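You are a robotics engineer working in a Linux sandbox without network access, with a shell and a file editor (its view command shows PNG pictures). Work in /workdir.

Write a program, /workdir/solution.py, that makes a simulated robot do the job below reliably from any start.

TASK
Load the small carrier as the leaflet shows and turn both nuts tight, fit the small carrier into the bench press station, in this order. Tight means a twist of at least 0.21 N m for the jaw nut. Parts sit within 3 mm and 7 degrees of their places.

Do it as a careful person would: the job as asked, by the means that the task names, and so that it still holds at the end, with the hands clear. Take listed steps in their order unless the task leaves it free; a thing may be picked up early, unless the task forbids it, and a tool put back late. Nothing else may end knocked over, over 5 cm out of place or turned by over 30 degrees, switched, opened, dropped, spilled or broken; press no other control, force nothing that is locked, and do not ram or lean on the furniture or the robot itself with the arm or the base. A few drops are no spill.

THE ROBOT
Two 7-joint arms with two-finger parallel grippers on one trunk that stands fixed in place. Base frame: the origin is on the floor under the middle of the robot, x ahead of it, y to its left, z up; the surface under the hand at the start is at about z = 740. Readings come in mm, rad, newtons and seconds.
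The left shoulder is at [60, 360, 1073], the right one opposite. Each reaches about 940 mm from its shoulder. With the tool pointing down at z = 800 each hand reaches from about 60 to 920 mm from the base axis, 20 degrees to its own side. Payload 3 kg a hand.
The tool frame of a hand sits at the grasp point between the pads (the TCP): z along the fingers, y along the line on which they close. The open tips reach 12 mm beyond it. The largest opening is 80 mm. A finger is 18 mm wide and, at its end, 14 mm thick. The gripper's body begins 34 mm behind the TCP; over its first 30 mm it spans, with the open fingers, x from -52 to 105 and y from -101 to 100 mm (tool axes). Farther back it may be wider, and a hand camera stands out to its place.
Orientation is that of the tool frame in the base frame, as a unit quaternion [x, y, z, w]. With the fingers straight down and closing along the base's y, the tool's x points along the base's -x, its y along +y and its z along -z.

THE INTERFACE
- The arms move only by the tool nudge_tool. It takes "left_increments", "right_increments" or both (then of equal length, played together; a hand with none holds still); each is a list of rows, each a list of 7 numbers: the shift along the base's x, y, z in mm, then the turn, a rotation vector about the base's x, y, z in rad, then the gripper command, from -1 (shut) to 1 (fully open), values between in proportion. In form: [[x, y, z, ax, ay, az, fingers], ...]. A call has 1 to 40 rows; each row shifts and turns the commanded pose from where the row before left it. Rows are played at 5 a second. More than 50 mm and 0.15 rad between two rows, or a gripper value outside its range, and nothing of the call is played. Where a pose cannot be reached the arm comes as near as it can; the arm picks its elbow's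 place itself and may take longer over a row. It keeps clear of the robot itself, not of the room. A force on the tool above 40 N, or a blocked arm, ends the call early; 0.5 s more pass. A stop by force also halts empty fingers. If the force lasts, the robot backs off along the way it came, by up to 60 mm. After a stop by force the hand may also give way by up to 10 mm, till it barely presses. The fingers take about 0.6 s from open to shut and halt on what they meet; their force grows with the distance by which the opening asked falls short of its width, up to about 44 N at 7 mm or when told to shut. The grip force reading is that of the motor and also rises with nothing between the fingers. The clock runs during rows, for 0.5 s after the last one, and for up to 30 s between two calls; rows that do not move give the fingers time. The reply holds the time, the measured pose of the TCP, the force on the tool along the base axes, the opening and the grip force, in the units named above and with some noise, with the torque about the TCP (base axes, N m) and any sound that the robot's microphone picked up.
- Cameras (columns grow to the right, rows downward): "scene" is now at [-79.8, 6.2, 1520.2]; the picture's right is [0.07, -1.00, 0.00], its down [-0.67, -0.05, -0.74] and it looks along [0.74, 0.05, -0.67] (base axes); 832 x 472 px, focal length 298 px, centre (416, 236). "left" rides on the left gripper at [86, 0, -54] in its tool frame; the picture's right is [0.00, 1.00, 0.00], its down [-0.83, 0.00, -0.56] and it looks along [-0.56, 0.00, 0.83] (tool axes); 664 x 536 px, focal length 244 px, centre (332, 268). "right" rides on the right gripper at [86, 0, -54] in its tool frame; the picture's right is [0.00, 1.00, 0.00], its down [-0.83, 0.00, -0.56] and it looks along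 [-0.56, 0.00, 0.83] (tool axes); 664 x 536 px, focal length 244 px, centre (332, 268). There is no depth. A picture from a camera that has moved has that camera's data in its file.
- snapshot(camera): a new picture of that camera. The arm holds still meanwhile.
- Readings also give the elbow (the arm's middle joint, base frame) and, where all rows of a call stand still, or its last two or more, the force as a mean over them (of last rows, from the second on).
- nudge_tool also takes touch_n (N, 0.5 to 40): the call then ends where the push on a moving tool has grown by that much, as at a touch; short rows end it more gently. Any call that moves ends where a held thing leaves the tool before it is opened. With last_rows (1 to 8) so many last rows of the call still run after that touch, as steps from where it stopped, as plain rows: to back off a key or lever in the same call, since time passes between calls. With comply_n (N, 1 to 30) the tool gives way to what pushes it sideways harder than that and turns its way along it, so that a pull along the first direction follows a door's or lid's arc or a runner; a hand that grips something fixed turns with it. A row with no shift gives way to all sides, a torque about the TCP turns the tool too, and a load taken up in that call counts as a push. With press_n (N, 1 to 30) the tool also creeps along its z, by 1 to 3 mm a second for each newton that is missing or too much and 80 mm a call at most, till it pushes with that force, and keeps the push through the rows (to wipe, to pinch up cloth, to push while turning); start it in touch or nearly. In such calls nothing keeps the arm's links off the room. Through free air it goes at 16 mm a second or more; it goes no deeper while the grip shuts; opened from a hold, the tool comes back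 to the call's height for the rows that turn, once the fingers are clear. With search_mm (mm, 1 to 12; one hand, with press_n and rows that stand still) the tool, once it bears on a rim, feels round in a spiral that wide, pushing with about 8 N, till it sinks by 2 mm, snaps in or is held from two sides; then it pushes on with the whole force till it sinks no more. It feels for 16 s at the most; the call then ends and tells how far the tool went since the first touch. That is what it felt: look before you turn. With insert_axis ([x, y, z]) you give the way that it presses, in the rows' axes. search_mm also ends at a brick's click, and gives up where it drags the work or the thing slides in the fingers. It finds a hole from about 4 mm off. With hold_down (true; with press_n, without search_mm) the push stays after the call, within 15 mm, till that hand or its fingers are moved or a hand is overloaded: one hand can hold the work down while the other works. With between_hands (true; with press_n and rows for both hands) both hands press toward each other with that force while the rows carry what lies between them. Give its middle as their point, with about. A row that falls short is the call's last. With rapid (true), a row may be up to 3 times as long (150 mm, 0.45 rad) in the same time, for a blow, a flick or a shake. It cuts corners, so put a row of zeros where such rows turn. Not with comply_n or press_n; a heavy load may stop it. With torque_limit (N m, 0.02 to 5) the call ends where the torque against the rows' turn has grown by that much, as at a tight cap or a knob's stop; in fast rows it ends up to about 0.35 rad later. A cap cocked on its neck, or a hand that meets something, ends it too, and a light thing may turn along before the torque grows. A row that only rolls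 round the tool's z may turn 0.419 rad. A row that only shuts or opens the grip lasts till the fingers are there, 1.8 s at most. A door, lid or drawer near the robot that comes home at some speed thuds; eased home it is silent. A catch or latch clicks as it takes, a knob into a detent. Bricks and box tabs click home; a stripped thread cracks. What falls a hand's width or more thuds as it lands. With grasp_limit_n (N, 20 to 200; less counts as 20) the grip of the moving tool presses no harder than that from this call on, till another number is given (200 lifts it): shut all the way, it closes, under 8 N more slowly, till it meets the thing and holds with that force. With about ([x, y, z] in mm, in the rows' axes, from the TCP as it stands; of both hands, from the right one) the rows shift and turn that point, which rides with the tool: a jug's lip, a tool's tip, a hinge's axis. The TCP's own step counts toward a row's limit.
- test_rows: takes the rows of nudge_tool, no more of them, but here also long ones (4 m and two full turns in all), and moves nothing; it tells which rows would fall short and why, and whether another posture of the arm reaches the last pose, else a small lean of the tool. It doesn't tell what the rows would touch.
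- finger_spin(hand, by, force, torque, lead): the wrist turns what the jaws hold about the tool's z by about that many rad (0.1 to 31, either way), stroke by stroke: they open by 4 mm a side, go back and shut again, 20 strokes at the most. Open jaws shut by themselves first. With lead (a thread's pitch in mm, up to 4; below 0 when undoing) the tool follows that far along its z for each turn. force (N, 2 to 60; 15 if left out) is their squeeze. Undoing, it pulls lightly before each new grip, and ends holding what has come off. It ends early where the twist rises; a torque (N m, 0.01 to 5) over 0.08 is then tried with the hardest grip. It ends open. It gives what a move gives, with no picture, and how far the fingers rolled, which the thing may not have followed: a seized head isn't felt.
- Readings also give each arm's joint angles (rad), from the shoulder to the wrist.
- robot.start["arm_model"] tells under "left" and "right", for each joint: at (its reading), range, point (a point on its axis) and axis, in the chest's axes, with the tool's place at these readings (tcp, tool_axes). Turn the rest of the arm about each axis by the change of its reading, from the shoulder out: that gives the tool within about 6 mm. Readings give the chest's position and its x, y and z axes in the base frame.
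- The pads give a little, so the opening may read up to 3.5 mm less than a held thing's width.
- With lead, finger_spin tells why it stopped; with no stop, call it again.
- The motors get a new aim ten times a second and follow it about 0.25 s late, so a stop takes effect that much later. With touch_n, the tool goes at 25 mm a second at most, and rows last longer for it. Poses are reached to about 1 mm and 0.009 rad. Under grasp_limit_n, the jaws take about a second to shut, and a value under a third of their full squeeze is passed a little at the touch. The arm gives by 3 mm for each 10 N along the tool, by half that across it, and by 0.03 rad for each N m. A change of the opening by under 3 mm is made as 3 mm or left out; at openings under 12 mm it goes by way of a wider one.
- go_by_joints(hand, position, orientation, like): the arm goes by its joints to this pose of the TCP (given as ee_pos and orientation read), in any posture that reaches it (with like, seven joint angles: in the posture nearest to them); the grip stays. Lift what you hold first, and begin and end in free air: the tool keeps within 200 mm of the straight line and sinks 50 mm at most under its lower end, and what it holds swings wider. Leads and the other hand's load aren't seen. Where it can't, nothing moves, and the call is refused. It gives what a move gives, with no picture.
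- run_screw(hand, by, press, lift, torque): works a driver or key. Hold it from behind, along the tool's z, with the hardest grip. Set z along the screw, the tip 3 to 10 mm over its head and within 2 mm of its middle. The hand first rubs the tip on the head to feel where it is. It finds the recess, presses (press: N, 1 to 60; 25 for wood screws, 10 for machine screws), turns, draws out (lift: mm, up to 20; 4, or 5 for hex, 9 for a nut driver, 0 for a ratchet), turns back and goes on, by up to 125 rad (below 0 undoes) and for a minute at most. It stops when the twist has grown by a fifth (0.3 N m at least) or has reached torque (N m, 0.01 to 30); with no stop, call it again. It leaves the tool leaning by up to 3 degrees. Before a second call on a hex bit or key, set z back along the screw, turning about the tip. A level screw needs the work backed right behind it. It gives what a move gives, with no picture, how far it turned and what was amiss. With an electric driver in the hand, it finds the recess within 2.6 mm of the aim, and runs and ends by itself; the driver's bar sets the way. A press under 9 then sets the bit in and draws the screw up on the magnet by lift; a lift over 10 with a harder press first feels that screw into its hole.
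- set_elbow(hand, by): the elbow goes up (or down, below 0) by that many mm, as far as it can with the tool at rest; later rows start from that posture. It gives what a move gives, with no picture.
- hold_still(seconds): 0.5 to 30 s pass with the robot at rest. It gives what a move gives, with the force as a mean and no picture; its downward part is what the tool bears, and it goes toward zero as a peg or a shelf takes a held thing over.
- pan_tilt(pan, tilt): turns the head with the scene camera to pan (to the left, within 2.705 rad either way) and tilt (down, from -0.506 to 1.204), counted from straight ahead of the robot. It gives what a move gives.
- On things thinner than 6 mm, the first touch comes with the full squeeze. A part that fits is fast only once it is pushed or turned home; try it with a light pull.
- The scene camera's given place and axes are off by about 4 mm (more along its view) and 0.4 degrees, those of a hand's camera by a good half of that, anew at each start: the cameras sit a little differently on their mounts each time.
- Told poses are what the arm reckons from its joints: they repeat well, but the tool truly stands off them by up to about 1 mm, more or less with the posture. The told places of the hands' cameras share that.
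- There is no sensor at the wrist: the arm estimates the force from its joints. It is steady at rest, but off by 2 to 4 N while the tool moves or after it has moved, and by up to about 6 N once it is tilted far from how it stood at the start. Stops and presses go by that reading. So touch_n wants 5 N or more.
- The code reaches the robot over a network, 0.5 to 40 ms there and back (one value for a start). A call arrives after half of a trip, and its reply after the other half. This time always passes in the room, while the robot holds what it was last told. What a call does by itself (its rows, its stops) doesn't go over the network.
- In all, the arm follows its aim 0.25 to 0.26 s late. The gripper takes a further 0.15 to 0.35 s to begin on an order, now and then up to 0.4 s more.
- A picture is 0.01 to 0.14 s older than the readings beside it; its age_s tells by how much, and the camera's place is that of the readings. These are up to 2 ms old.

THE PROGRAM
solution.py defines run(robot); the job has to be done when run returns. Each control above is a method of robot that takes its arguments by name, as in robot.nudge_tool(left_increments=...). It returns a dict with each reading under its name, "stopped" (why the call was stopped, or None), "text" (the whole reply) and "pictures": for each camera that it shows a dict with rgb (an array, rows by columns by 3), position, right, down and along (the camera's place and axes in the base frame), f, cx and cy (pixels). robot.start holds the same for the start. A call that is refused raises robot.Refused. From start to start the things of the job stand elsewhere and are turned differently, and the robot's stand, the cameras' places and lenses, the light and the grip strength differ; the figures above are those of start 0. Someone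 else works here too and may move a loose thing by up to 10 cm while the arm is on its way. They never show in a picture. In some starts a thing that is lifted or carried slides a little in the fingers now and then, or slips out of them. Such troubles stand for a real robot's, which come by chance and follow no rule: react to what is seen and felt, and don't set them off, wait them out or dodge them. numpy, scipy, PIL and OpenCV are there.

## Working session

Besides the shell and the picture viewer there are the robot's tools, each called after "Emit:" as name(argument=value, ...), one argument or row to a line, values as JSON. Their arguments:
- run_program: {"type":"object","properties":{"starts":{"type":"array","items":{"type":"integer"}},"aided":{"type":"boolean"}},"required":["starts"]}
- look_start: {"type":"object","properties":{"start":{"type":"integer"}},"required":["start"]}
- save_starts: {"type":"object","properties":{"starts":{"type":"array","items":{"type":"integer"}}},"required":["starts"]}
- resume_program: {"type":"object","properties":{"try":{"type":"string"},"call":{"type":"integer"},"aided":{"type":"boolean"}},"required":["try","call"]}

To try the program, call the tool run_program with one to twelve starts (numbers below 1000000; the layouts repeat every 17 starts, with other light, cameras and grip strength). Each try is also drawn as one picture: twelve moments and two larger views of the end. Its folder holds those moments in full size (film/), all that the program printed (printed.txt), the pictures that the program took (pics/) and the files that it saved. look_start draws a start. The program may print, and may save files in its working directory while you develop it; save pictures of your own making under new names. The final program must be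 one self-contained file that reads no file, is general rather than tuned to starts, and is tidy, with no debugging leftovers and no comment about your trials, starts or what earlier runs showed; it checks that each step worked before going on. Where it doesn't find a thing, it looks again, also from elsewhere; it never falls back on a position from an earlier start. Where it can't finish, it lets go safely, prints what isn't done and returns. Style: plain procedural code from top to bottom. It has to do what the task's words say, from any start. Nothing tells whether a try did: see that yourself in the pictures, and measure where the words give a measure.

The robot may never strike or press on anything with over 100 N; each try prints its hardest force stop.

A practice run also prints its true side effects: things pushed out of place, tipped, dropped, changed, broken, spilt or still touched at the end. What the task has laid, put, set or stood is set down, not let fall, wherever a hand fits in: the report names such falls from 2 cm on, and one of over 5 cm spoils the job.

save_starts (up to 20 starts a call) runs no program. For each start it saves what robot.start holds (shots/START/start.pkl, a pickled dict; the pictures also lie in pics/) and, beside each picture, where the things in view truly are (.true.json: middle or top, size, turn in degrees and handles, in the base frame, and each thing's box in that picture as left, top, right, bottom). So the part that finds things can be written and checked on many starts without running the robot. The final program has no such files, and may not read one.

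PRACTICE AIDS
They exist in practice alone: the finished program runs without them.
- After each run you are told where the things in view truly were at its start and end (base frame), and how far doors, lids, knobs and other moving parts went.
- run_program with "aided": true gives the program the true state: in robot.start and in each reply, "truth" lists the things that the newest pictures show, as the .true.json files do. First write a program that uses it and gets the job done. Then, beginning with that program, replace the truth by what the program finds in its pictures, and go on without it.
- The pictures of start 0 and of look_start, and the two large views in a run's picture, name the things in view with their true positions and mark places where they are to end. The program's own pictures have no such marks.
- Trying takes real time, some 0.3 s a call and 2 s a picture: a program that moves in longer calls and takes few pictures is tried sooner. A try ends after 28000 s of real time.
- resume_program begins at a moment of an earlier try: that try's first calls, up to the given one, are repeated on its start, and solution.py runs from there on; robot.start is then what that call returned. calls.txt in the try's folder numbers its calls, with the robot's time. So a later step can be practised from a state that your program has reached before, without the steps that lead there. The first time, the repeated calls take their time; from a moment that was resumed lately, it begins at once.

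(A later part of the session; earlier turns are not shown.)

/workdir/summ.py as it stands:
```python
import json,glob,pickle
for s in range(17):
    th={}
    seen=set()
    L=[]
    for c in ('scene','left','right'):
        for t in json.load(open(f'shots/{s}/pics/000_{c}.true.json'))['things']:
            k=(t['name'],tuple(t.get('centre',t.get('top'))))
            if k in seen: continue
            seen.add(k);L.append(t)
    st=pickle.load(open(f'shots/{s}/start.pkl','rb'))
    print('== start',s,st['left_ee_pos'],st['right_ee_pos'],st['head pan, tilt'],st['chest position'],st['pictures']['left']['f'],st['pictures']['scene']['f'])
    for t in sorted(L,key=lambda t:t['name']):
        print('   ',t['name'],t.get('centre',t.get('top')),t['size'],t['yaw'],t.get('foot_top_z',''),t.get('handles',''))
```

View /workdir/pics/all_scene.png

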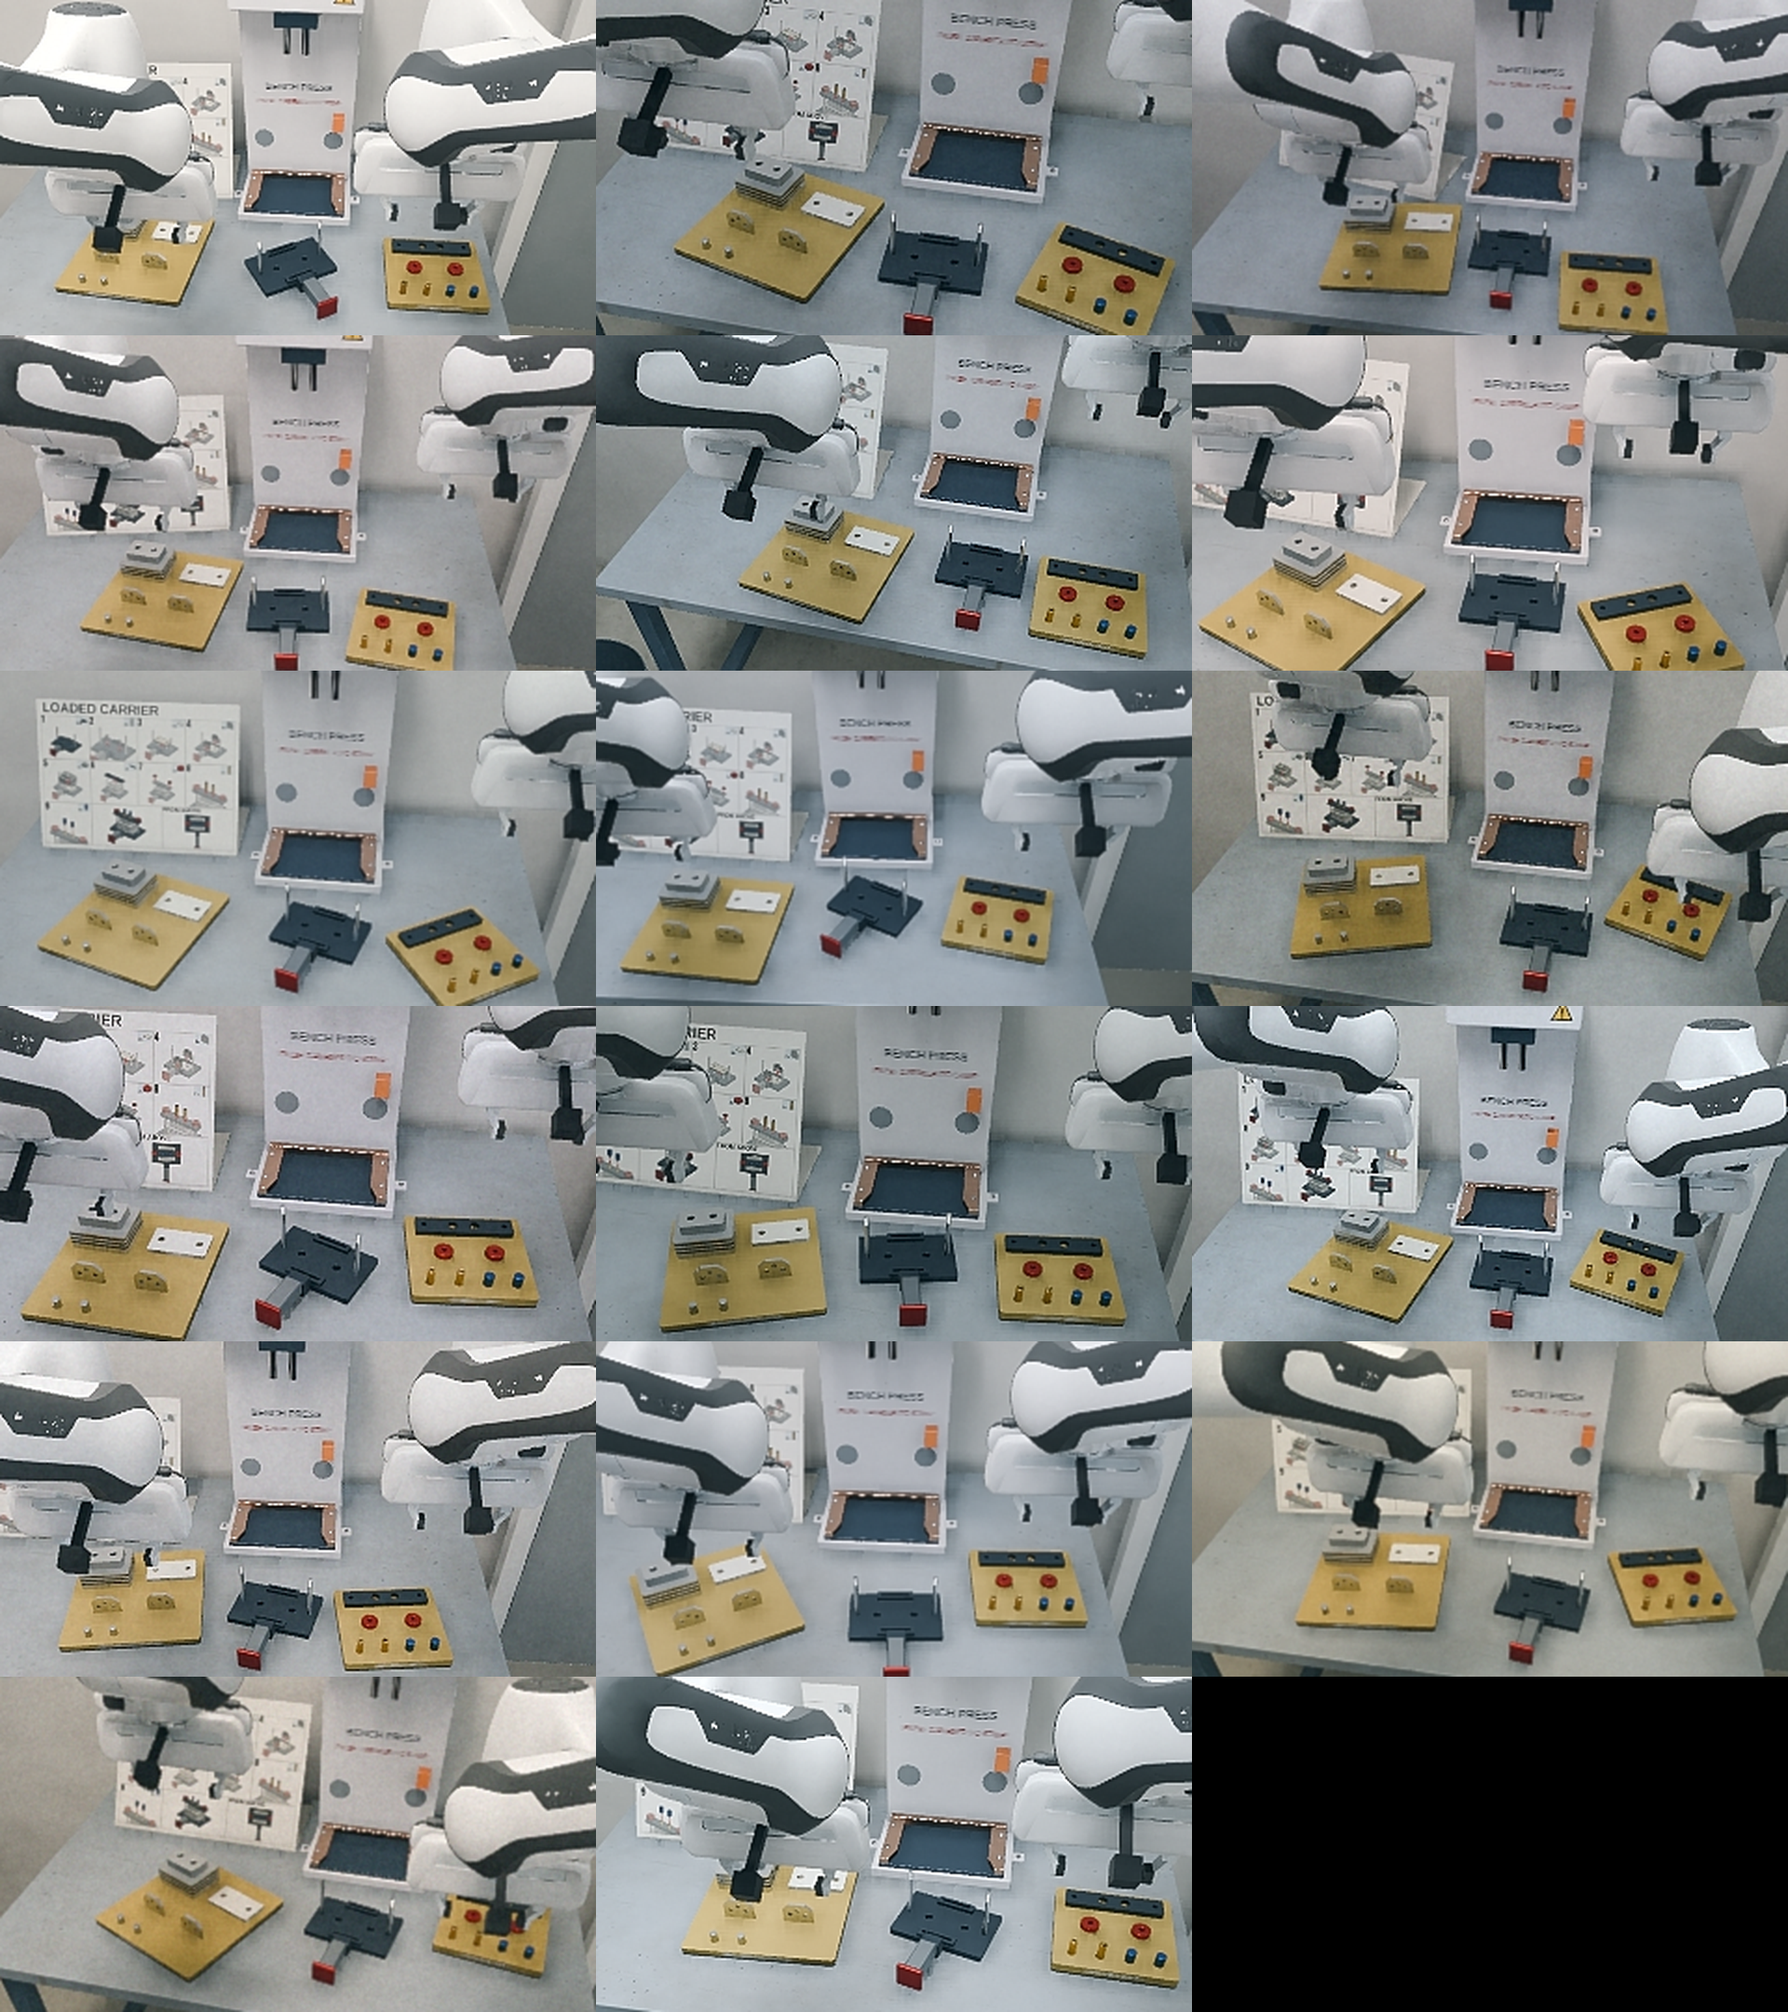

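```bash
cd /workdir; python3 summ.py | grep -E "==|carrier \[|board|press|head|leaf" ; python3 summ.py | awk '{print $1,$2}' | sort | uniq -c | sort -rn | head -30
```

```text
== start 0 [465.1, 250.6, 1052.0] [507.1, -118.7, 1076.1] [0.073, 0.737] [0.1, 0.0, 1073.0] 244.5 297.5
    bench press station [910.0, 90.0, 770.0] [164.0, 211.0] -90.0  
    finned head [821.0, 456.0, 781.0] [96.0, 78.0, 54.0] -95.0 [754.0, 808.0] 
    jaw board [741.0, -202.0, 752.0] [190.0, 190.0, 24.0] -89.0 [740.0, 764.0] 
    small carrier [701.0, 57.0, 789.0] [160.0, 207.0, 98.0] -58.0 [740.0, 838.0] [[650.0, 25.0, 763.0]]
== start 1 [445.2, 329.0, 1118.7] [666.4, -165.4, 1085.4] [0.211, 0.759] [-0.0, -0.1, 1073.0] 244.5 377.0
    bench press station [910.0, 90.0, 770.0] [164.0, 211.0] -90.0  
    finned head [808.0, 429.0, 781.0] [96.0, 78.0, 54.0] -105.0 [754.0, 808.0] 
    jaw board [710.0, -127.0, 752.0] [190.0, 190.0, 24.0] -107.0 [740.0, 764.0] 
    small carrier [653.0, 122.0, 789.0] [160.0, 207.0, 98.0] -89.0 [740.0, 838.0] [[592.0, 121.0, 763.0]]
== start 2 [539.6, 290.9, 1023.3] [613.5, -172.9, 1048.1] [0.143, 0.757] [-0.1, 0.0, 1073.1] 244.5 295.5
    bench press station [910.0, 90.0, 770.0] [164.0, 211.0] -90.0  
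    finned head [775.0, 397.0, 781.0] [96.0, 78.0, 54.0] -85.0 [754.0, 808.0] 
    jaw board [647.0, -107.0, 752.0] [190.0, 190.0, 24.0] -88.0 [740.0, 764.0] 
    small carrier [682.0, 93.0, 789.0] [160.0, 207.0, 98.0] -90.0 [740.0, 838.0] [[622.0, 93.0, 763.0]]
== start 3 [541.5, 298.8, 1073.8] [648.2, -196.0, 1082.0] [0.093, 0.731] [-0.0, -0.1, 1073.2] 244.5 300.5
    bench press station [910.0, 90.0, 770.0] [164.0, 211.0] -90.0  
    finned head [810.0, 402.0, 781.0] [96.0, 78.0, 54.0] -98.0 [754.0, 808.0] 
    jaw board [681.0, -126.0, 752.0] [190.0, 190.0, 24.0] -98.0 [740.0, 764.0] 
    small carrier [668.0, 92.0, 789.0] [160.0, 207.0, 98.0] -86.0 [740.0, 838.0] [[608.0, 88.0, 763.0]]
== start 4 [439.1, 292.6, 1071.1] [684.1, -121.0, 1110.3] [0.23, 0.803] [-0.1, -0.1, 1073.0] 244.5 313.9
    bench press station [910.0, 90.0, 770.0] [164.0, 211.0] -90.0  
    finned head [756.0, 388.0, 781.0] [96.0, 78.0, 54.0] -99.0 [754.0, 808.0] 
    jaw board [674.0, -148.0, 752.0] [190.0, 190.0, 24.0] -92.0 [740.0, 764.0] 
    small carrier [673.0, 50.0, 789.0] [160.0, 207.0, 98.0] -93.0 [740.0, 838.0] [[613.0, 52.0, 763.0]]
== start 5 [474.3, 270.7, 1115.1] [668.8, -100.6, 1097.4] [0.129, 0.721] [0.1, -0.1, 1073.2] 244.5 381.6
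    bench press station [910.0, 90.0, 770.0] [164.0, 211.0] -90.0  
    finned head [801.0, 425.0, 781.0] [96.0, 78.0, 54.0] -115.0 [754.0, 808.0] 
    jaw board [721.0, -144.0, 752.0] [190.0, 190.0, 24.0] -67.0 [740.0, 764.0] 
    small carrier [723.0, 83.0, 789.0] [160.0, 207.0, 98.0] -92.0 [740.0, 838.0] [[663.0, 85.0, 763.0]]
== start 6 [320.1, 689.6, 1043.0] [612.3, -220.3, 1085.2] [0.12, 0.738] [0.0, 0.1, 1073.0] 244.5 338.7
    bench press station [910.0, 90.0, 770.0] [164.0, 211.0] -90.0  
    finned head [822.0, 451.0, 781.0] [96.0, 78.0, 54.0] -107.0 [754.0, 808.0] 
    jaw board [722.0, -175.0, 752.0] [190.0, 190.0, 24.0] -58.0 [740.0, 764.0] 
    small carrier [711.0, 85.0, 789.0] [160.0, 207.0, 98.0] -107.0 [740.0, 838.0] [[653.0, 103.0, 763.0]]
== start 7 [517.8, 354.7, 1055.4] [501.4, -174.7, 1098.1] [0.04, 0.771] [-0.1, -0.1, 1073.0] 244.5 312.2
    bench press station [910.0, 90.0, 770.0] [164.0, 211.0] -90.0  
    finned head [760.0, 438.0, 781.0] [96.0, 78.0, 54.0] -95.0 [754.0, 808.0] 
    head board [695.0, 381.0, 747.0] [250.0, 260.0, 14.0] -95.0 [740.0, 754.0] 
    small carrier [720.0, 102.0, 789.0] [160.0, 207.0, 98.0] -118.0 [740.0, 838.0] [[667.0, 130.0, 763.0]]
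== start 8 [606.8, 304.8, 1107.0] [495.9, -177.4, 1049.9] [0.171, 0.756] [-0.1, -0.2, 1073.1] 244.5 321.4
    bench press station [910.0, 90.0, 770.0] [164.0, 211.0] -90.0  
    finned head [776.0, 475.0, 781.0] [96.0, 78.0, 54.0] -73.0 [754.0, 808.0] 
    head board [737.0, 398.0, 747.0] [250.0, 260.0, 14.0] -73.0 [740.0, 754.0] 
    small carrier [677.0, 41.0, 789.0] [160.0, 207.0, 98.0] -93.0 [740.0, 838.0] [[617.0, 44.0, 763.0]]
== start 9 [506.3, 344.9, 1034.6] [661.1, -180.0, 1072.4] [0.129, 0.74] [0.1, -0.3, 1073.0] 244.5 382.4
    bench press station [910.0, 90.0, 770.0] [164.0, 211.0] -90.0  
    finned head [766.0, 429.0, 781.0] [96.0, 78.0, 54.0] -94.0 [754.0, 808.0] 
    jaw board [790.0, -155.0, 752.0] [190.0, 190.0, 24.0] -85.0 [740.0, 764.0] 
    small carrier [707.0, 99.0, 789.0] [160.0, 207.0, 98.0] -114.0 [740.0, 838.0] [[652.0, 124.0, 763.0]]
== start 10 [488.5, 355.9, 1110.1] [654.9, -205.3, 1038.6] [0.119, 0.728] [0.1, -0.1, 1073.1] 244.5 373.5
    bench press station [910.0, 90.0, 770.0] [164.0, 211.0] -90.0  
    finned head [782.0, 435.0, 781.0] [96.0, 78.0, 54.0] -74.0 [754.0, 808.0] 
    jaw board [770.0, -151.0, 752.0] [190.0, 190.0, 24.0] -87.0 [740.0, 764.0] 
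    small carrier [741.0, 86.0, 789.0] [160.0, 207.0, 98.0] -81.0 [740.0, 838.0] [[681.0, 76.0, 763.0]]
== start 11 [576.5, 296.1, 1104.6] [596.4, -168.7, 1026.1] [0.12, 0.723] [0.0, -0.2, 1072.8] 244.5 297.8
    bench press station [910.0, 90.0, 770.0] [164.0, 211.0] -90.0  
    finned head [833.0, 398.0, 781.0] [96.0, 78.0, 54.0] -104.0 [754.0, 808.0] 
    jaw board [801.0, -174.0, 752.0] [190.0, 190.0, 24.0] -110.0 [740.0, 764.0] 
    small carrier [716.0, 66.0, 789.0] [160.0, 207.0, 98.0] -93.0 [740.0, 838.0] [[656.0, 69.0, 763.0]]
== start 12 [469.0, 260.3, 1069.5] [560.7, -168.1, 1075.2] [0.068, 0.74] [-0.2, 0.2, 1072.9] 244.5 312.6
    bench press station [910.0, 90.0, 770.0] [164.0, 211.0] -90.0  
    finned head [786.0, 429.0, 781.0] [96.0, 78.0, 54.0] -81.0 [754.0, 808.0] 
    jaw board [685.0, -126.0, 752.0] [190.0, 190.0, 24.0] -83.0 [740.0, 764.0] 
    small carrier [671.0, 99.0, 789.0] [160.0, 207.0, 98.0] -103.0 [740.0, 838.0] [[612.0, 112.0, 763.0]]
== start 13 [517.7, 263.4, 1037.4] [584.6, -165.6, 1058.9] [0.061, 0.74] [-0.2, -0.0, 1073.0] 244.5 342.3
    bench press station [910.0, 90.0, 770.0] [164.0, 211.0] -90.0  
    finned head [738.0, 459.0, 781.0] [96.0, 78.0, 54.0] -60.0 [754.0, 808.0] 
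    head board [717.0, 375.0, 747.0] [250.0, 260.0, 14.0] -60.0 [740.0, 754.0] 
    small carrier [652.0, 48.0, 789.0] [160.0, 207.0, 98.0] -86.0 [740.0, 838.0] [[592.0, 44.0, 763.0]]
== start 14 [520.6, 240.2, 1057.5] [545.5, -175.4, 1122.4] [0.166, 0.763] [0.1, 0.0, 1073.1] 244.5 321.7
    bench press station [910.0, 90.0, 770.0] [164.0, 211.0] -90.0  
    finned head [777.0, 437.0, 781.0] [96.0, 78.0, 54.0] -83.0 [754.0, 808.0] 
    head board [725.0, 368.0, 747.0] [250.0, 260.0, 14.0] -83.0 [740.0, 754.0] 
    small carrier [665.0, 57.0, 789.0] [160.0, 207.0, 98.0] -98.0 [740.0, 838.0] [[605.0, 66.0, 763.0]]
== start 15 [607.5, 326.0, 1091.6] [520.0, -91.9, 1017.7] [0.215, 0.745] [0.0, 0.1, 1073.1] 244.5 325.9
    bench press station [910.0, 90.0, 770.0] [164.0, 211.0] -90.0  
    finned head [807.0, 429.0, 781.0] [96.0, 78.0, 54.0] -115.0 [754.0, 808.0] 
    head board [727.0, 398.0, 747.0] [250.0, 260.0, 14.0] -115.0 [740.0, 754.0] 
    small carrier [707.0, 98.0, 789.0] [160.0, 207.0, 98.0] -102.0 [740.0, 838.0] [[647.0, 111.0, 763.0]]
== start 16 [502.6, 236.3, 1032.0] [525.0, -112.2, 1077.4] [0.162, 0.757] [-0.1, 0.2, 1073.2] 244.5 370.0
    bench press station [910.0, 90.0, 770.0] [164.0, 211.0] -90.0  
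    finned head [833.0, 424.0, 781.0] [96.0, 78.0, 54.0] -87.0 [754.0, 808.0] 
    head board [776.0, 359.0, 747.0] [250.0, 260.0, 14.0] -87.0 [740.0, 754.0] 
    small carrier [724.0, 79.0, 789.0] [160.0, 207.0, 98.0] -106.0 [740.0, 838.0] [[666.0, 96.0, 763.0]]
     34 side plate
     34 short guide
     34 jaw nut
     34 guide drift
     33 carrier dowel
     17 small carrier
     17 nylon pad
     17 finned head
     17 clamp jaw
     17 bench press
     17 == start
     11 jaw board
      6 head board
```

Emit:
look_start(
  start=6,
)

```text
t: 0.0
left_ee_pos: [320.1, 689.6, 1043.0]
left_orientation: [-0.001, 1.0, 0.0, 0.0]
left_ft_force: [0.0, 0.0, 0.0]
left_ft_torque: [0.0, 0.0, 0.0]
left_grip_width: 80.0
left_gripper_force: 0.0
left_joint angles: [-0.904, -0.353, 0.002, 2.522, 0.002, 0.972, -0.902]
left_elbow: [40.0, 334.9, 1398.1]
right_ee_pos: [612.3, -220.3, 1085.2]
right_orientation: [0.001, 1.0, 0.0, 0.0]
right_ft_force: [0.0, 0.0, 0.0]
right_ft_torque: [0.0, 0.0, 0.0]
right_grip_width: 80.0
right_gripper_force: 0.0
right_joint angles: [0.166, 0.056, 0.082, 1.963, -0.005, 1.124, 0.253]
right_elbow: [157.2, -337.2, 1384.1]
chest position: [0.0, 0.1, 1073.0]
chest axes: [[1.0, 0.0004, 0.0], [-0.0004, 1.0, 0.0], [0.0, 0.0, 1.0]]
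head pan, tilt: [0.12, 0.738]
pictures: runs/002_start6/pics/000_scene.png, runs/002_start6/pics/000_right.png, runs/002_start6/pics/000_left.png
```

```bash
cd /workdir; cat > geo.py <<'E'
import numpy as np, json, pickle
from PIL import Image
def load(p):
    p=p.replace('.png','')
    c=json.load(open(p+'.json'))
    for k in ('position','right','down','along'): c[k]=np.array(c[k],float)
    c['rgb']=np.array(Image.open(p+'.png').convert('RGB'))
    return c
def ray(c,u,v):
    d=c['along']+c['right']*(u-c['cx'])/c['f']+c['down']*(v-c['cy'])/c['f']
    return d/np.linalg.norm(d)
def onz(c,u,v,z):
    d=ray(c,u,v); return c['position']+d*(z-c['position'][2])/d[2]
def onx(c,u,v,x):
    d=ray(c,u,v); return c['position']+d*(x-c['position'][0])/d[0]
def proj(c,P):
    d=np.asarray(P,float)-c['position']
    w=d@c['along']
    return np.stack([c['cx']+c['f']*(d@c['right'])/w,c['cy']+c['f']*(d@c['down'])/w],-1)
def tri(obs):
    A=np.zeros((3,3));b=np.zeros(3)
    for c,u,v in obs:
        d=ray(c,u,v);M=np.eye(3)-np.outer(d,d);A+=M;b+=M@c['position']
    return np.linalg.solve(A,b)
E
python3 - <<'E'
from geo import *
c=load('shots/6/pics/000_scene')
def f(x,y): return 256+x*1920/1817/2, 100+(y*1920/1817-720)/2
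for p in [(42,858),(243,868),(37,710),(245,712)]:
    u,v=f(*p); print(u,v,onz(c,u,v,740), onx(c,u,v,1000))
E
```

```text
278.19042377545406 193.3186571271326 [955.26868612 687.87639427 740.        ] [1000.          717.1528962   706.30363739]
384.3874518436984 198.60209135938362 [971.3285087  262.20497817 740.        ] [1000.          269.07834232  718.73143398]
275.54870665932856 115.12383048981837 [1680.41448061 1021.66009979  740.        ] [1000.          630.75053013 1041.46360592]
385.44413869014863 116.18051733626857 [1741.01500145  404.27617681  740.        ] [1000.          243.90278726 1057.38925017]
```

```bash
cd /workdir; cat > devlib.py <<'E'
import numpy as np, time
from scipy.spatial.transform import Rotation as Rot
np.set_printoptions(precision=2,suppress=True,linewidth=160)
DOWN=np.array([[-1.,0,0],[0,1,0],[0,0,-1]])
class S: pass
def init(robot):
    S.robot=robot; S.r=robot.start; S.g={h:robot.start[h+'_grip_width']/40-1 for h in('left','right')}
def pos(h): return np.array(S.r[h+'_ee_pos'])
def rot(h): return Rot.from_quat(S.r[h+'_orientation']).as_matrix()
def Rz(d): return Rot.from_euler('z',d,degrees=True).as_matrix()
def Ry(d): return Rot.from_euler('y',d,degrees=True).as_matrix()
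def Rx(d): return Rot.from_euler('x',d,degrees=True).as_matrix()
def show(h,tag=''):
    r=S.r
    print(tag,h,'t',r['t'],'p',pos(h),'rv',np.degrees(Rot.from_matrix(rot(h)@DOWN.T).as_rotvec()),'F',r[h+'_ft_force'],'T',r[h+'_ft_torque'],'w',r[h+'_grip_width'],r[h+'_gripper_force'],'stop',r['stopped'])
def nudge(h,rows,**k):
    S.r=S.robot.nudge_tool(**{h+'_increments':[[float(x) for x in r] for r in rows]},**k); return S.r
def mkrows(h,p,R=None,step=40,astep=0.13,g=None):
    d=np.asarray(p,float)-pos(h)
    w=np.zeros(3) if R is None else Rot.from_matrix(R@rot(h).T).as_rotvec()
    n=int(max(1,np.ceil(np.linalg.norm(d)/step),np.ceil(np.linalg.norm(w)/astep)))
    if g is not None: S.g[h]=g
    return [[*(d/n),*(w/n),S.g[h]]]*n
def go(h,p,R=None,step=40,astep=0.13,g=None,tag='go',**k):
    rows=mkrows(h,p,R,step,astep,g)
    for i in range(0,len(rows),40):
        nudge(h,rows[i:i+40],**k)
        if S.r['stopped']: break
    show(h,tag)
    return S.r
CAM=np.array([86.,0,-54])
def camgo(h,c,R,**k): return go(h,np.asarray(c,float)-R@CAM,R,**k)
def snap(c):
    r=S.robot.snapshot(camera=c); return r['pictures'][c]
E
cat > e1.py <<'E'
def run(robot):
    init(robot)
    R=Ry(-41)@DOWN
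    camgo('left',[600,470,1000],R); print(S.r['text']); print(S.r.keys(), S.r['pictures'].keys())
    snap('left')
    camgo('left',[740,470,950],R); snap('left')
    for c in ([850,590,1000],[850,370,1000],[830,370,930],[830,590,930],[810,590,880],[810,370,880]):
        camgo('left',c,R); snap('left')
    camgo('left',[600,470,1000],R)
E
cat devlib.py e1.py > solution.py
```

```text
(no output)
```

Emit:
run_program(
  starts=[2],
  aided=true,
)

```text
start 2: the program ran to its end; ended at 15 s after 17 calls; force stops 0; side effects: none; picture: runs/003_start2/film.png
truly, at the start (base frame, mm): small carrier middle [682.0, 93.0, 789.0], turned -90.0 degrees; carrier dowel middle [610.0, 397.0, 757.0], turned -85.0 degrees; side plate middle [672.0, 377.0, 767.0], turned -85.0 degrees; carrier dowel middle [613.0, 352.0, 757.0], turned -85.0 degrees; side plate middle [680.0, 277.0, 767.0], turned -85.0 degrees; nylon pad middle [785.0, 274.0, 758.0], turned -85.0 degrees; finned head middle [775.0, 397.0, 781.0], turned -85.0 degrees; clamp jaw middle [708.0, -104.0, 763.0], turned -88.0 degrees; short guide middle [579.0, -43.0, 764.0], turned -88.0 degrees; guide drift middle [582.0, -131.0, 761.0], turned -88.0 degrees; short guide middle [581.0, -87.0, 764.0], turned -88.0 degrees; guide drift middle [584.0, -175.0, 761.0], turned -88.0 degrees; jaw nut middle [640.0, -67.0, 765.0], turned -88.0 degrees; jaw nut middle [643.0, -147.0, 765.0], turned -88.0 degrees; bench press station top [910.0, 90.0, 770.0], turned -90.0 degrees; jaw board middle [647.0, -107.0, 752.0], turned -88.0 degrees
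truly, at the end (base frame, mm): small carrier middle [682.0, 93.0, 789.0], turned -90.0 degrees; side plate middle [672.0, 377.0, 767.0], turned -85.0 degrees; side plate middle [680.0, 277.0, 767.0], turned -85.0 degrees; nylon pad middle [785.0, 274.0, 758.0], turned -85.0 degrees; finned head middle [775.0, 397.0, 781.0], turned -85.0 degrees; clamp jaw middle [708.0, -104.0, 763.0], turned -88.0 degrees; short guide middle [579.0, -43.0, 764.0], turned -88.0 degrees; guide drift middle [582.0, -131.0, 761.0], turned -88.0 degrees; short guide middle [581.0, -87.0, 764.0], turned -88.0 degrees; guide drift middle [584.0, -175.0, 761.0], turned -88.0 degrees; jaw nut middle [640.0, -67.0, 765.0], turned -88.0 degrees; jaw nut middle [643.0, -147.0, 765.0], turned -88.0 degrees; bench press station top [910.0, 90.0, 770.0], turned -90.0 degrees; head board middle [720.0, 331.0, 747.0], turned -85.0 degrees; jaw board middle [647.0, -107.0, 752.0], turned -88.0 degrees; carrier leaflet middle [1016.0, 470.0, 873.0], turned -102.0 degrees
go left t 2.1 p [ 700.9  469.8 1015.5] rv [ -0.12 -40.71  -0.12] F [0.9, -0.6, -0.1] T [0.13, 0.14, -0.17] w 80.0 0.1 stop None
t: 2.1
left_ee_pos: [700.9, 469.8, 1015.5]
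left_orientation: [0.001, 0.938, -0.001, 0.348]
left_ft_force: [0.9, -0.6, -0.1]
left_ft_torque: [0.13, 0.14, -0.17]
left_grip_width: 80.0
left_gripper_force: 0.1
left_joint angles: [-0.264, 0.211, 0.182, 2.196, 0.794, 0.042, -0.885]
left_elbow: [205.2, 384.1, 1365.1]
right_ee_pos: [613.8, -172.9, 1048.1]
right_orientation: [0.0, 1.0, 0.0, 0.0]
right_ft_force: [-0.2, -0.8, -0.1]
right_ft_torque: [-0.05, -0.03, -0.12]
right_grip_width: 80.0
right_gripper_force: 0.1
right_joint angles: [0.229, 0.131, 0.101, 1.965, -0.016, 1.047, 0.335]
right_elbow: [177.1, -324.0, 1376.1]
left joints allow a turn about the tool's z of: [4.363, -3.142]
chest position: [-0.0, 0.1, 1073.1]
chest axes: [[1.0, 0.0, -0.0001], [0.0, 1.0, -0.0001], [0.0001, 0.0001, 1.0]]
head pan, tilt: [0.143, 0.757]
dict_keys(['stopped', 'text', 't', 'left_ee_pos', 'left_orientation', 'left_ft_force', 'left_ft_torque', 'left_grip_width', 'left_gripper_force', 'left_joint angles', 'left_elbow', 'right_ee_pos', 'right_orientation', 'right_ft_force', 'right_ft_torque', 'right_grip_width', 'right_gripper_force', 'right_joint angles', 'right_elbow', "left joints allow a turn about the tool's z of", 'chest position', 'chest axes', 'head pan, tilt', 'truth', 'pictures']) dict_keys([])
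go left t 3.6 p [840.  469.4 965.1] rv [  0.   -41.11  -0.12] F [-0.4, -0.2, -0.3] T [-0.16, -0.1, -0.28] w 80.0 0.0 stop None
go left t 5.8 p [ 948.3  589.1 1015.4] rv [  0.23 -41.22   0.12] F [0.1, -2.0, 0.5] T [0.19, 0.15, -0.45] w 80.0 0.0 stop None
go left t 7.6 p [ 952.6  372.2 1015.9] rv [  0.35 -41.22   0.23] F [0.3, -0.4, -0.1] T [-0.03, -0.19, -0.26] w 80.0 0.0 stop None
go left t 8.5 p [930.  369.2 946.8] rv [ -0.59 -40.96  -0.12] F [-0.1, -0.9, -0.2] T [-0.14, -0.09, -0.14] w 80.0 0.0 stop None
go left t 10.4 p [930.  591.  944.4] rv [  0.35 -40.96  -0.35] F [0.6, 0.3, -0.3] T [-0.05, -0.15, -0.07] w 80.0 0.1 stop None
go left t 11.3 p [911.5 588.5 895.7] rv [  0.   -41.22   0.35] F [-0.1, -0.9, 0.2] T [-0.06, -0.06, -0.14] w 80.0 0.1 stop None
go left t 13.3 p [909.6 370.5 895.9] rv [ -0.23 -40.86   0.  ] F [-0.3, -0.6, 0.3] T [-0.04, -0.02, -0.33] w 80.0 0.1 stop None
go left t 15.4 p [ 700.7  470.2 1015.2] rv [ -0.23 -40.86   0.  ] F [0.4, -0.2, -1.2] T [0.01, -0.13, -0.34] w 80.0 0.1 stop None
```

```bash
cd /workdir; ls -R runs/003_start2 | head -70; cat runs/003_start2/calls.txt | cut -c1-200; python3 - <<'E'
from PIL import Image
import glob
fs=sorted(glob.glob('/workdir/runs/003_start2/pics/*left.png'))
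print(fs)
E
```

```text
runs/003_start2:
calls.txt
film
film.png
pics
printed.txt
solution.py

runs/003_start2/film:
00_0s.png
01_0s.png
02_6s.png
03_6s.png
04_6s.png
05_6s.png
06_11s.png
07_11s.png
08_11s.png
09_11s.png
10_15s.png
11_15s.png

runs/003_start2/pics:
000_left.json
000_left.png
000_right.json
000_right.png
000_scene.json
000_scene.png
002_left.json
002_left.png
004_left.json
004_left.png
007_left.json
007_left.png
009_left.json
009_left.png
011_left.json
011_left.png
013_left.json
013_left.png
016_left.json
016_left.png
018_left.json
018_left.png
1 2.1 s nudge_tool
2 2.1 s snapshot
3 3.6 s nudge_tool
4 3.6 s snapshot
5 5.8 s nudge_tool
6 5.8 s snapshot
7 7.6 s nudge_tool
8 7.6 s snapshot
9 8.5 s nudge_tool
10 8.5 s snapshot
11 10.4 s nudge_tool
12 10.4 s snapshot
13 11.3 s nudge_tool
14 11.3 s snapshot
15 13.3 s nudge_tool
16 13.3 s snapshot
17 15.4 s nudge_tool
['/workdir/runs/003_start2/pics/000_left.png', '/workdir/runs/003_start2/pics/002_left.png', '/workdir/runs/003_start2/pics/004_left.png', '/workdir/runs/003_start2/pics/007_left.png', '/workdir/runs/003_start2/pics/009_left.png', '/workdir/runs/003_start2/pics/011_left.png', '/workdir/runs/003_start2/pics/013_left.png', '/workdir/runs/003_start2/pics/016_left.png', '/workdir/runs/003_start2/pics/018_left.png']
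```

View /workdir/runs/003_start2/film.png

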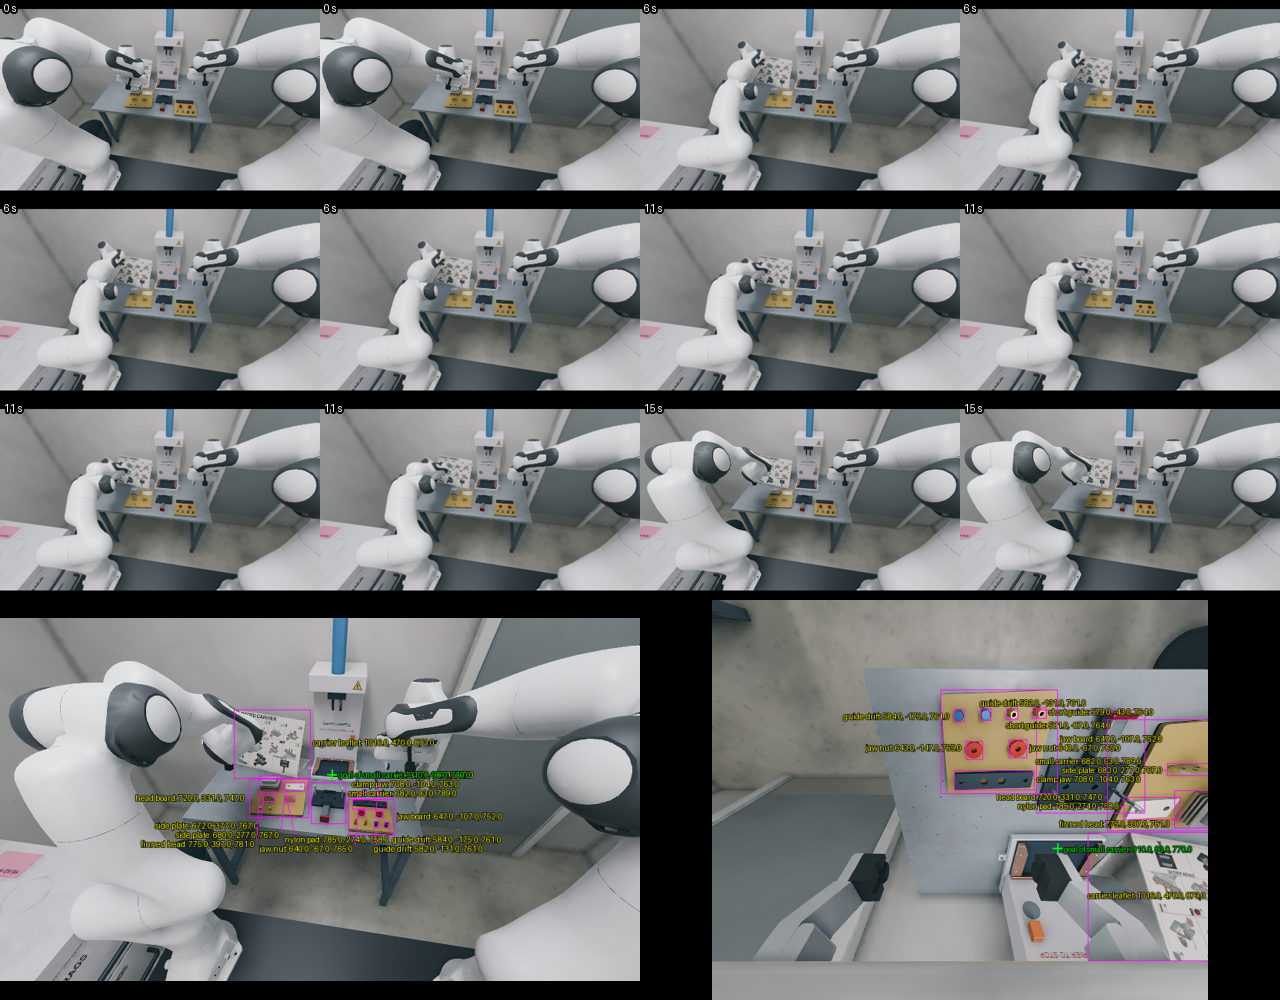

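```bash
cd /workdir; python3 - <<'E'
from PIL import Image
for n in ('004','007','009','011','013','016','018'):
    im=Image.open(f'/workdir/runs/003_start2/pics/{n}_left.png').rotate(180).resize((1328,1072),Image.LANCZOS)
    im.save(f'/workdir/pics/leaf_{n}.png')
E
```

```text
(no output)
```

View /workdir/pics/leaf_004.png

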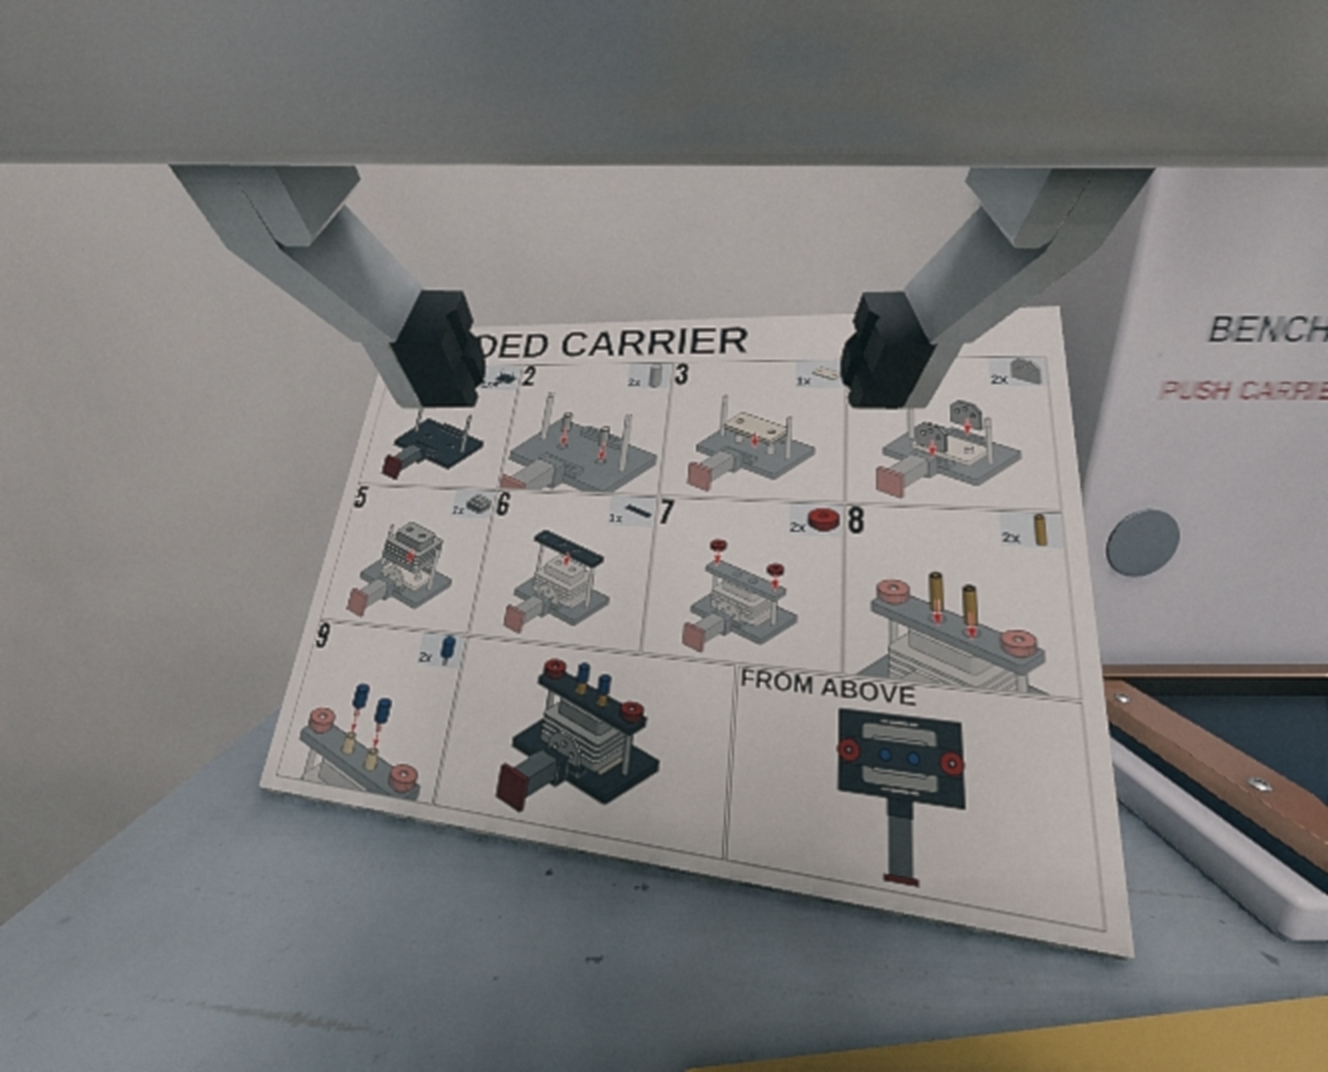

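View /workdir/pics/leaf_013.png

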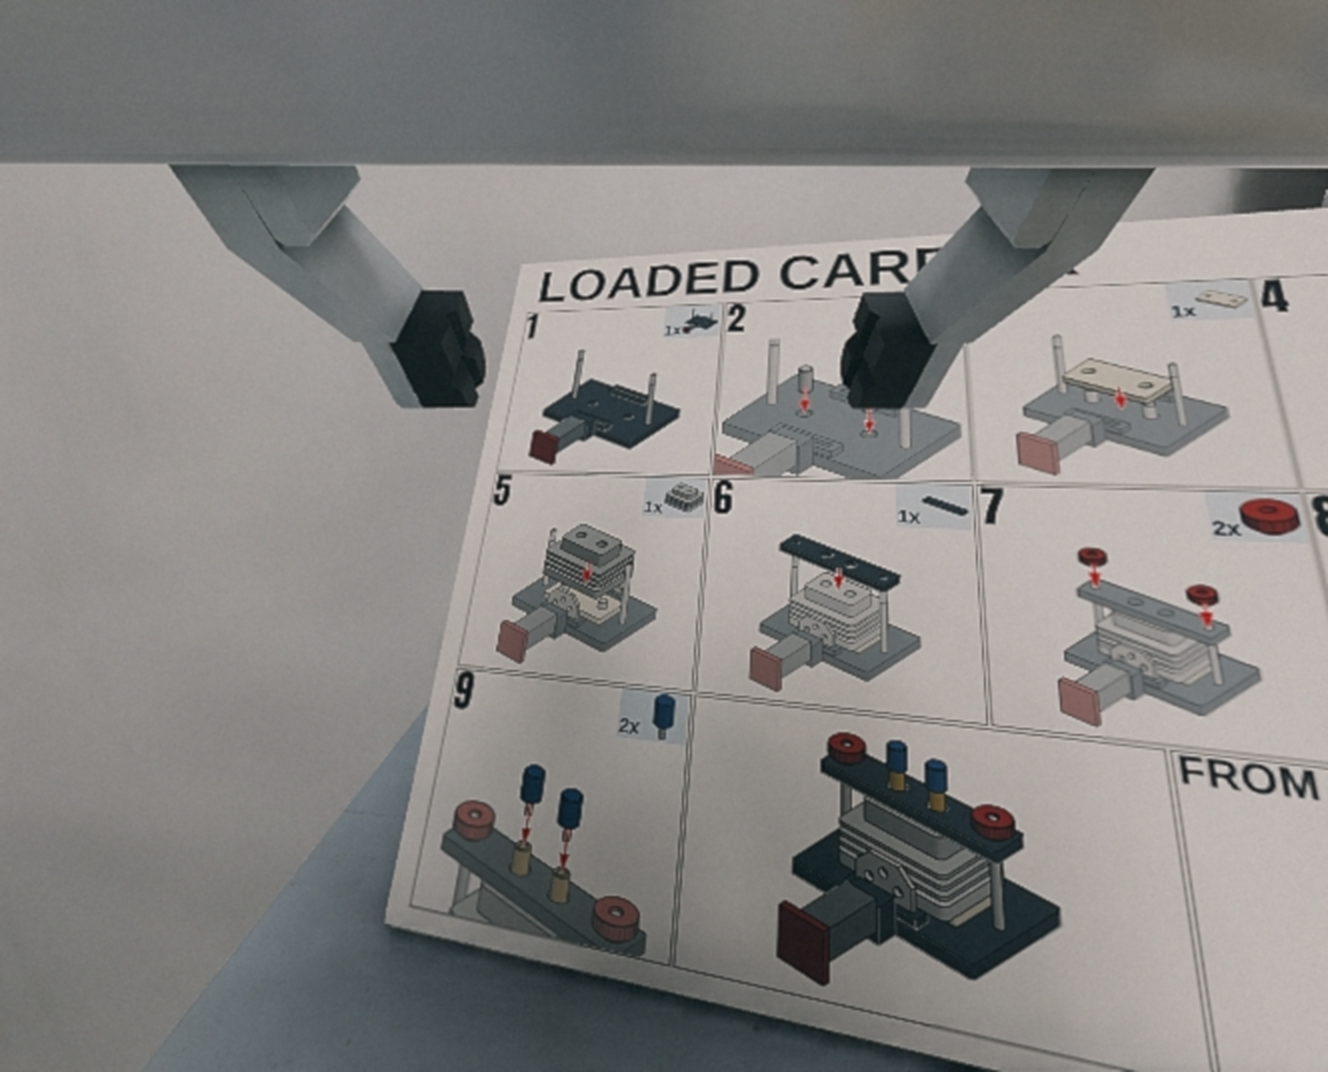

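View /workdir/pics/leaf_011.png

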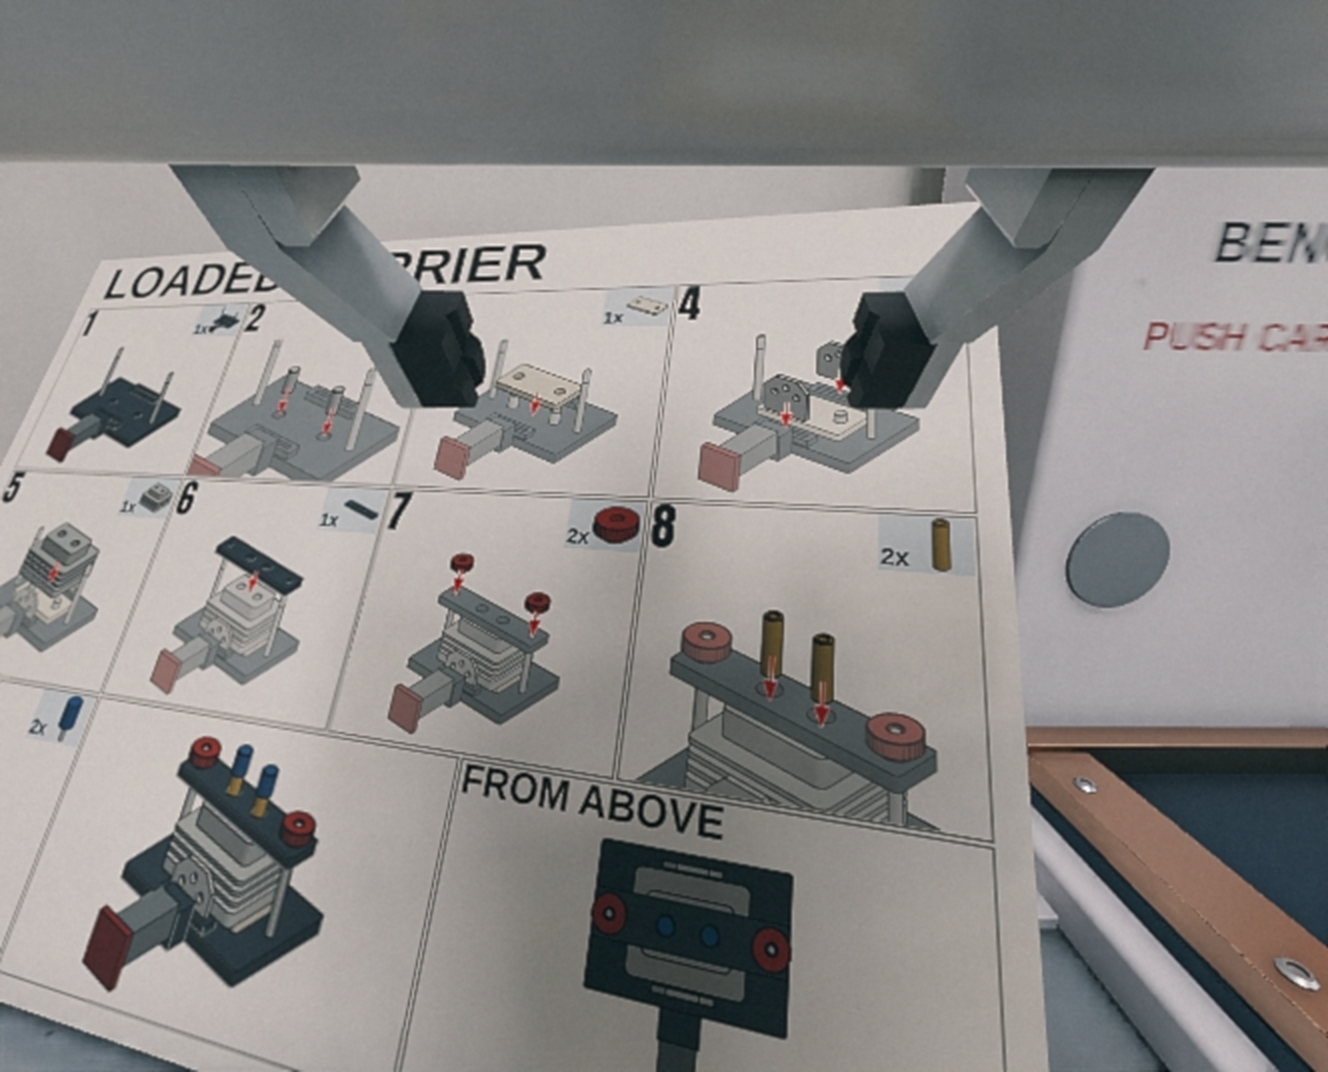

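```bash
cd /workdir; cat >> devlib.py <<'E'
def lookat(h,tgt,dist,yaw,pitch,**k):
    """camera looks at tgt from dist; pitch = degrees from vertical of the view, yaw = heading of the view"""
    R=Rz(yaw)@Ry(34-pitch)@DOWN
    al=R@np.array([-0.56,0,0.83]); al/=np.linalg.norm(al)
    camgo(h,np.asarray(tgt,float)-al*dist,R,**k)
    return snap(h)
def truth(name):
    return [t for t in S.r.get('truth',[]) if t['name']==name]
E
cat > e2.py <<'E'
def run(robot):
    init(robot)
    print(robot.start['truth'][:2])
    go('right',[500,-350,1050])
    C=[727,93,752]
    for dist,yaw,pitch in ((230,0,0),(230,0,34),(200,0,50),(230,-45,34),(230,-90,34),(200,-90,55),(230,-135,34),(230,-180,34),(230,-90,10),(230,0,10),(230,45,34)):
        lookat('left',C,dist,yaw,pitch)
    go('left',[650,330,980],DOWN)
    lookat('left',[720,331,754],250,0,10)
    lookat('left',[775,397,790],170,0,34)
    lookat('left',[775,397,790],150,0,65)
    lookat('left',[785,274,760],160,0,34)
    lookat('left',[680,277,770],120,0,45)
    lookat('left',[611,375,760],120,0,45)
    go('left',[650,330,980],DOWN)
    lookat('left',[775,397,790],150,-90,55)
    go('left',[650,400,1000],DOWN)
    lookat('right',[647,-107,760],200,0,10)
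    lookat('right',[708,-104,765],140,0,34)
    lookat('right',[640,-107,765],120,0,45)
    lookat('right',[581,-110,765],120,0,50)
    go('right',[650,-100,1000],DOWN)
    lookat('right',[910,90,770],280,0,50)
    lookat('right',[930,90,770],200,0,50)
    lookat('right',[930,90,770],200,30,50)
    lookat('right',[960,90,900],330,20,80)
E
cat devlib.py e2.py > solution.py
```

```text
(no output)
```

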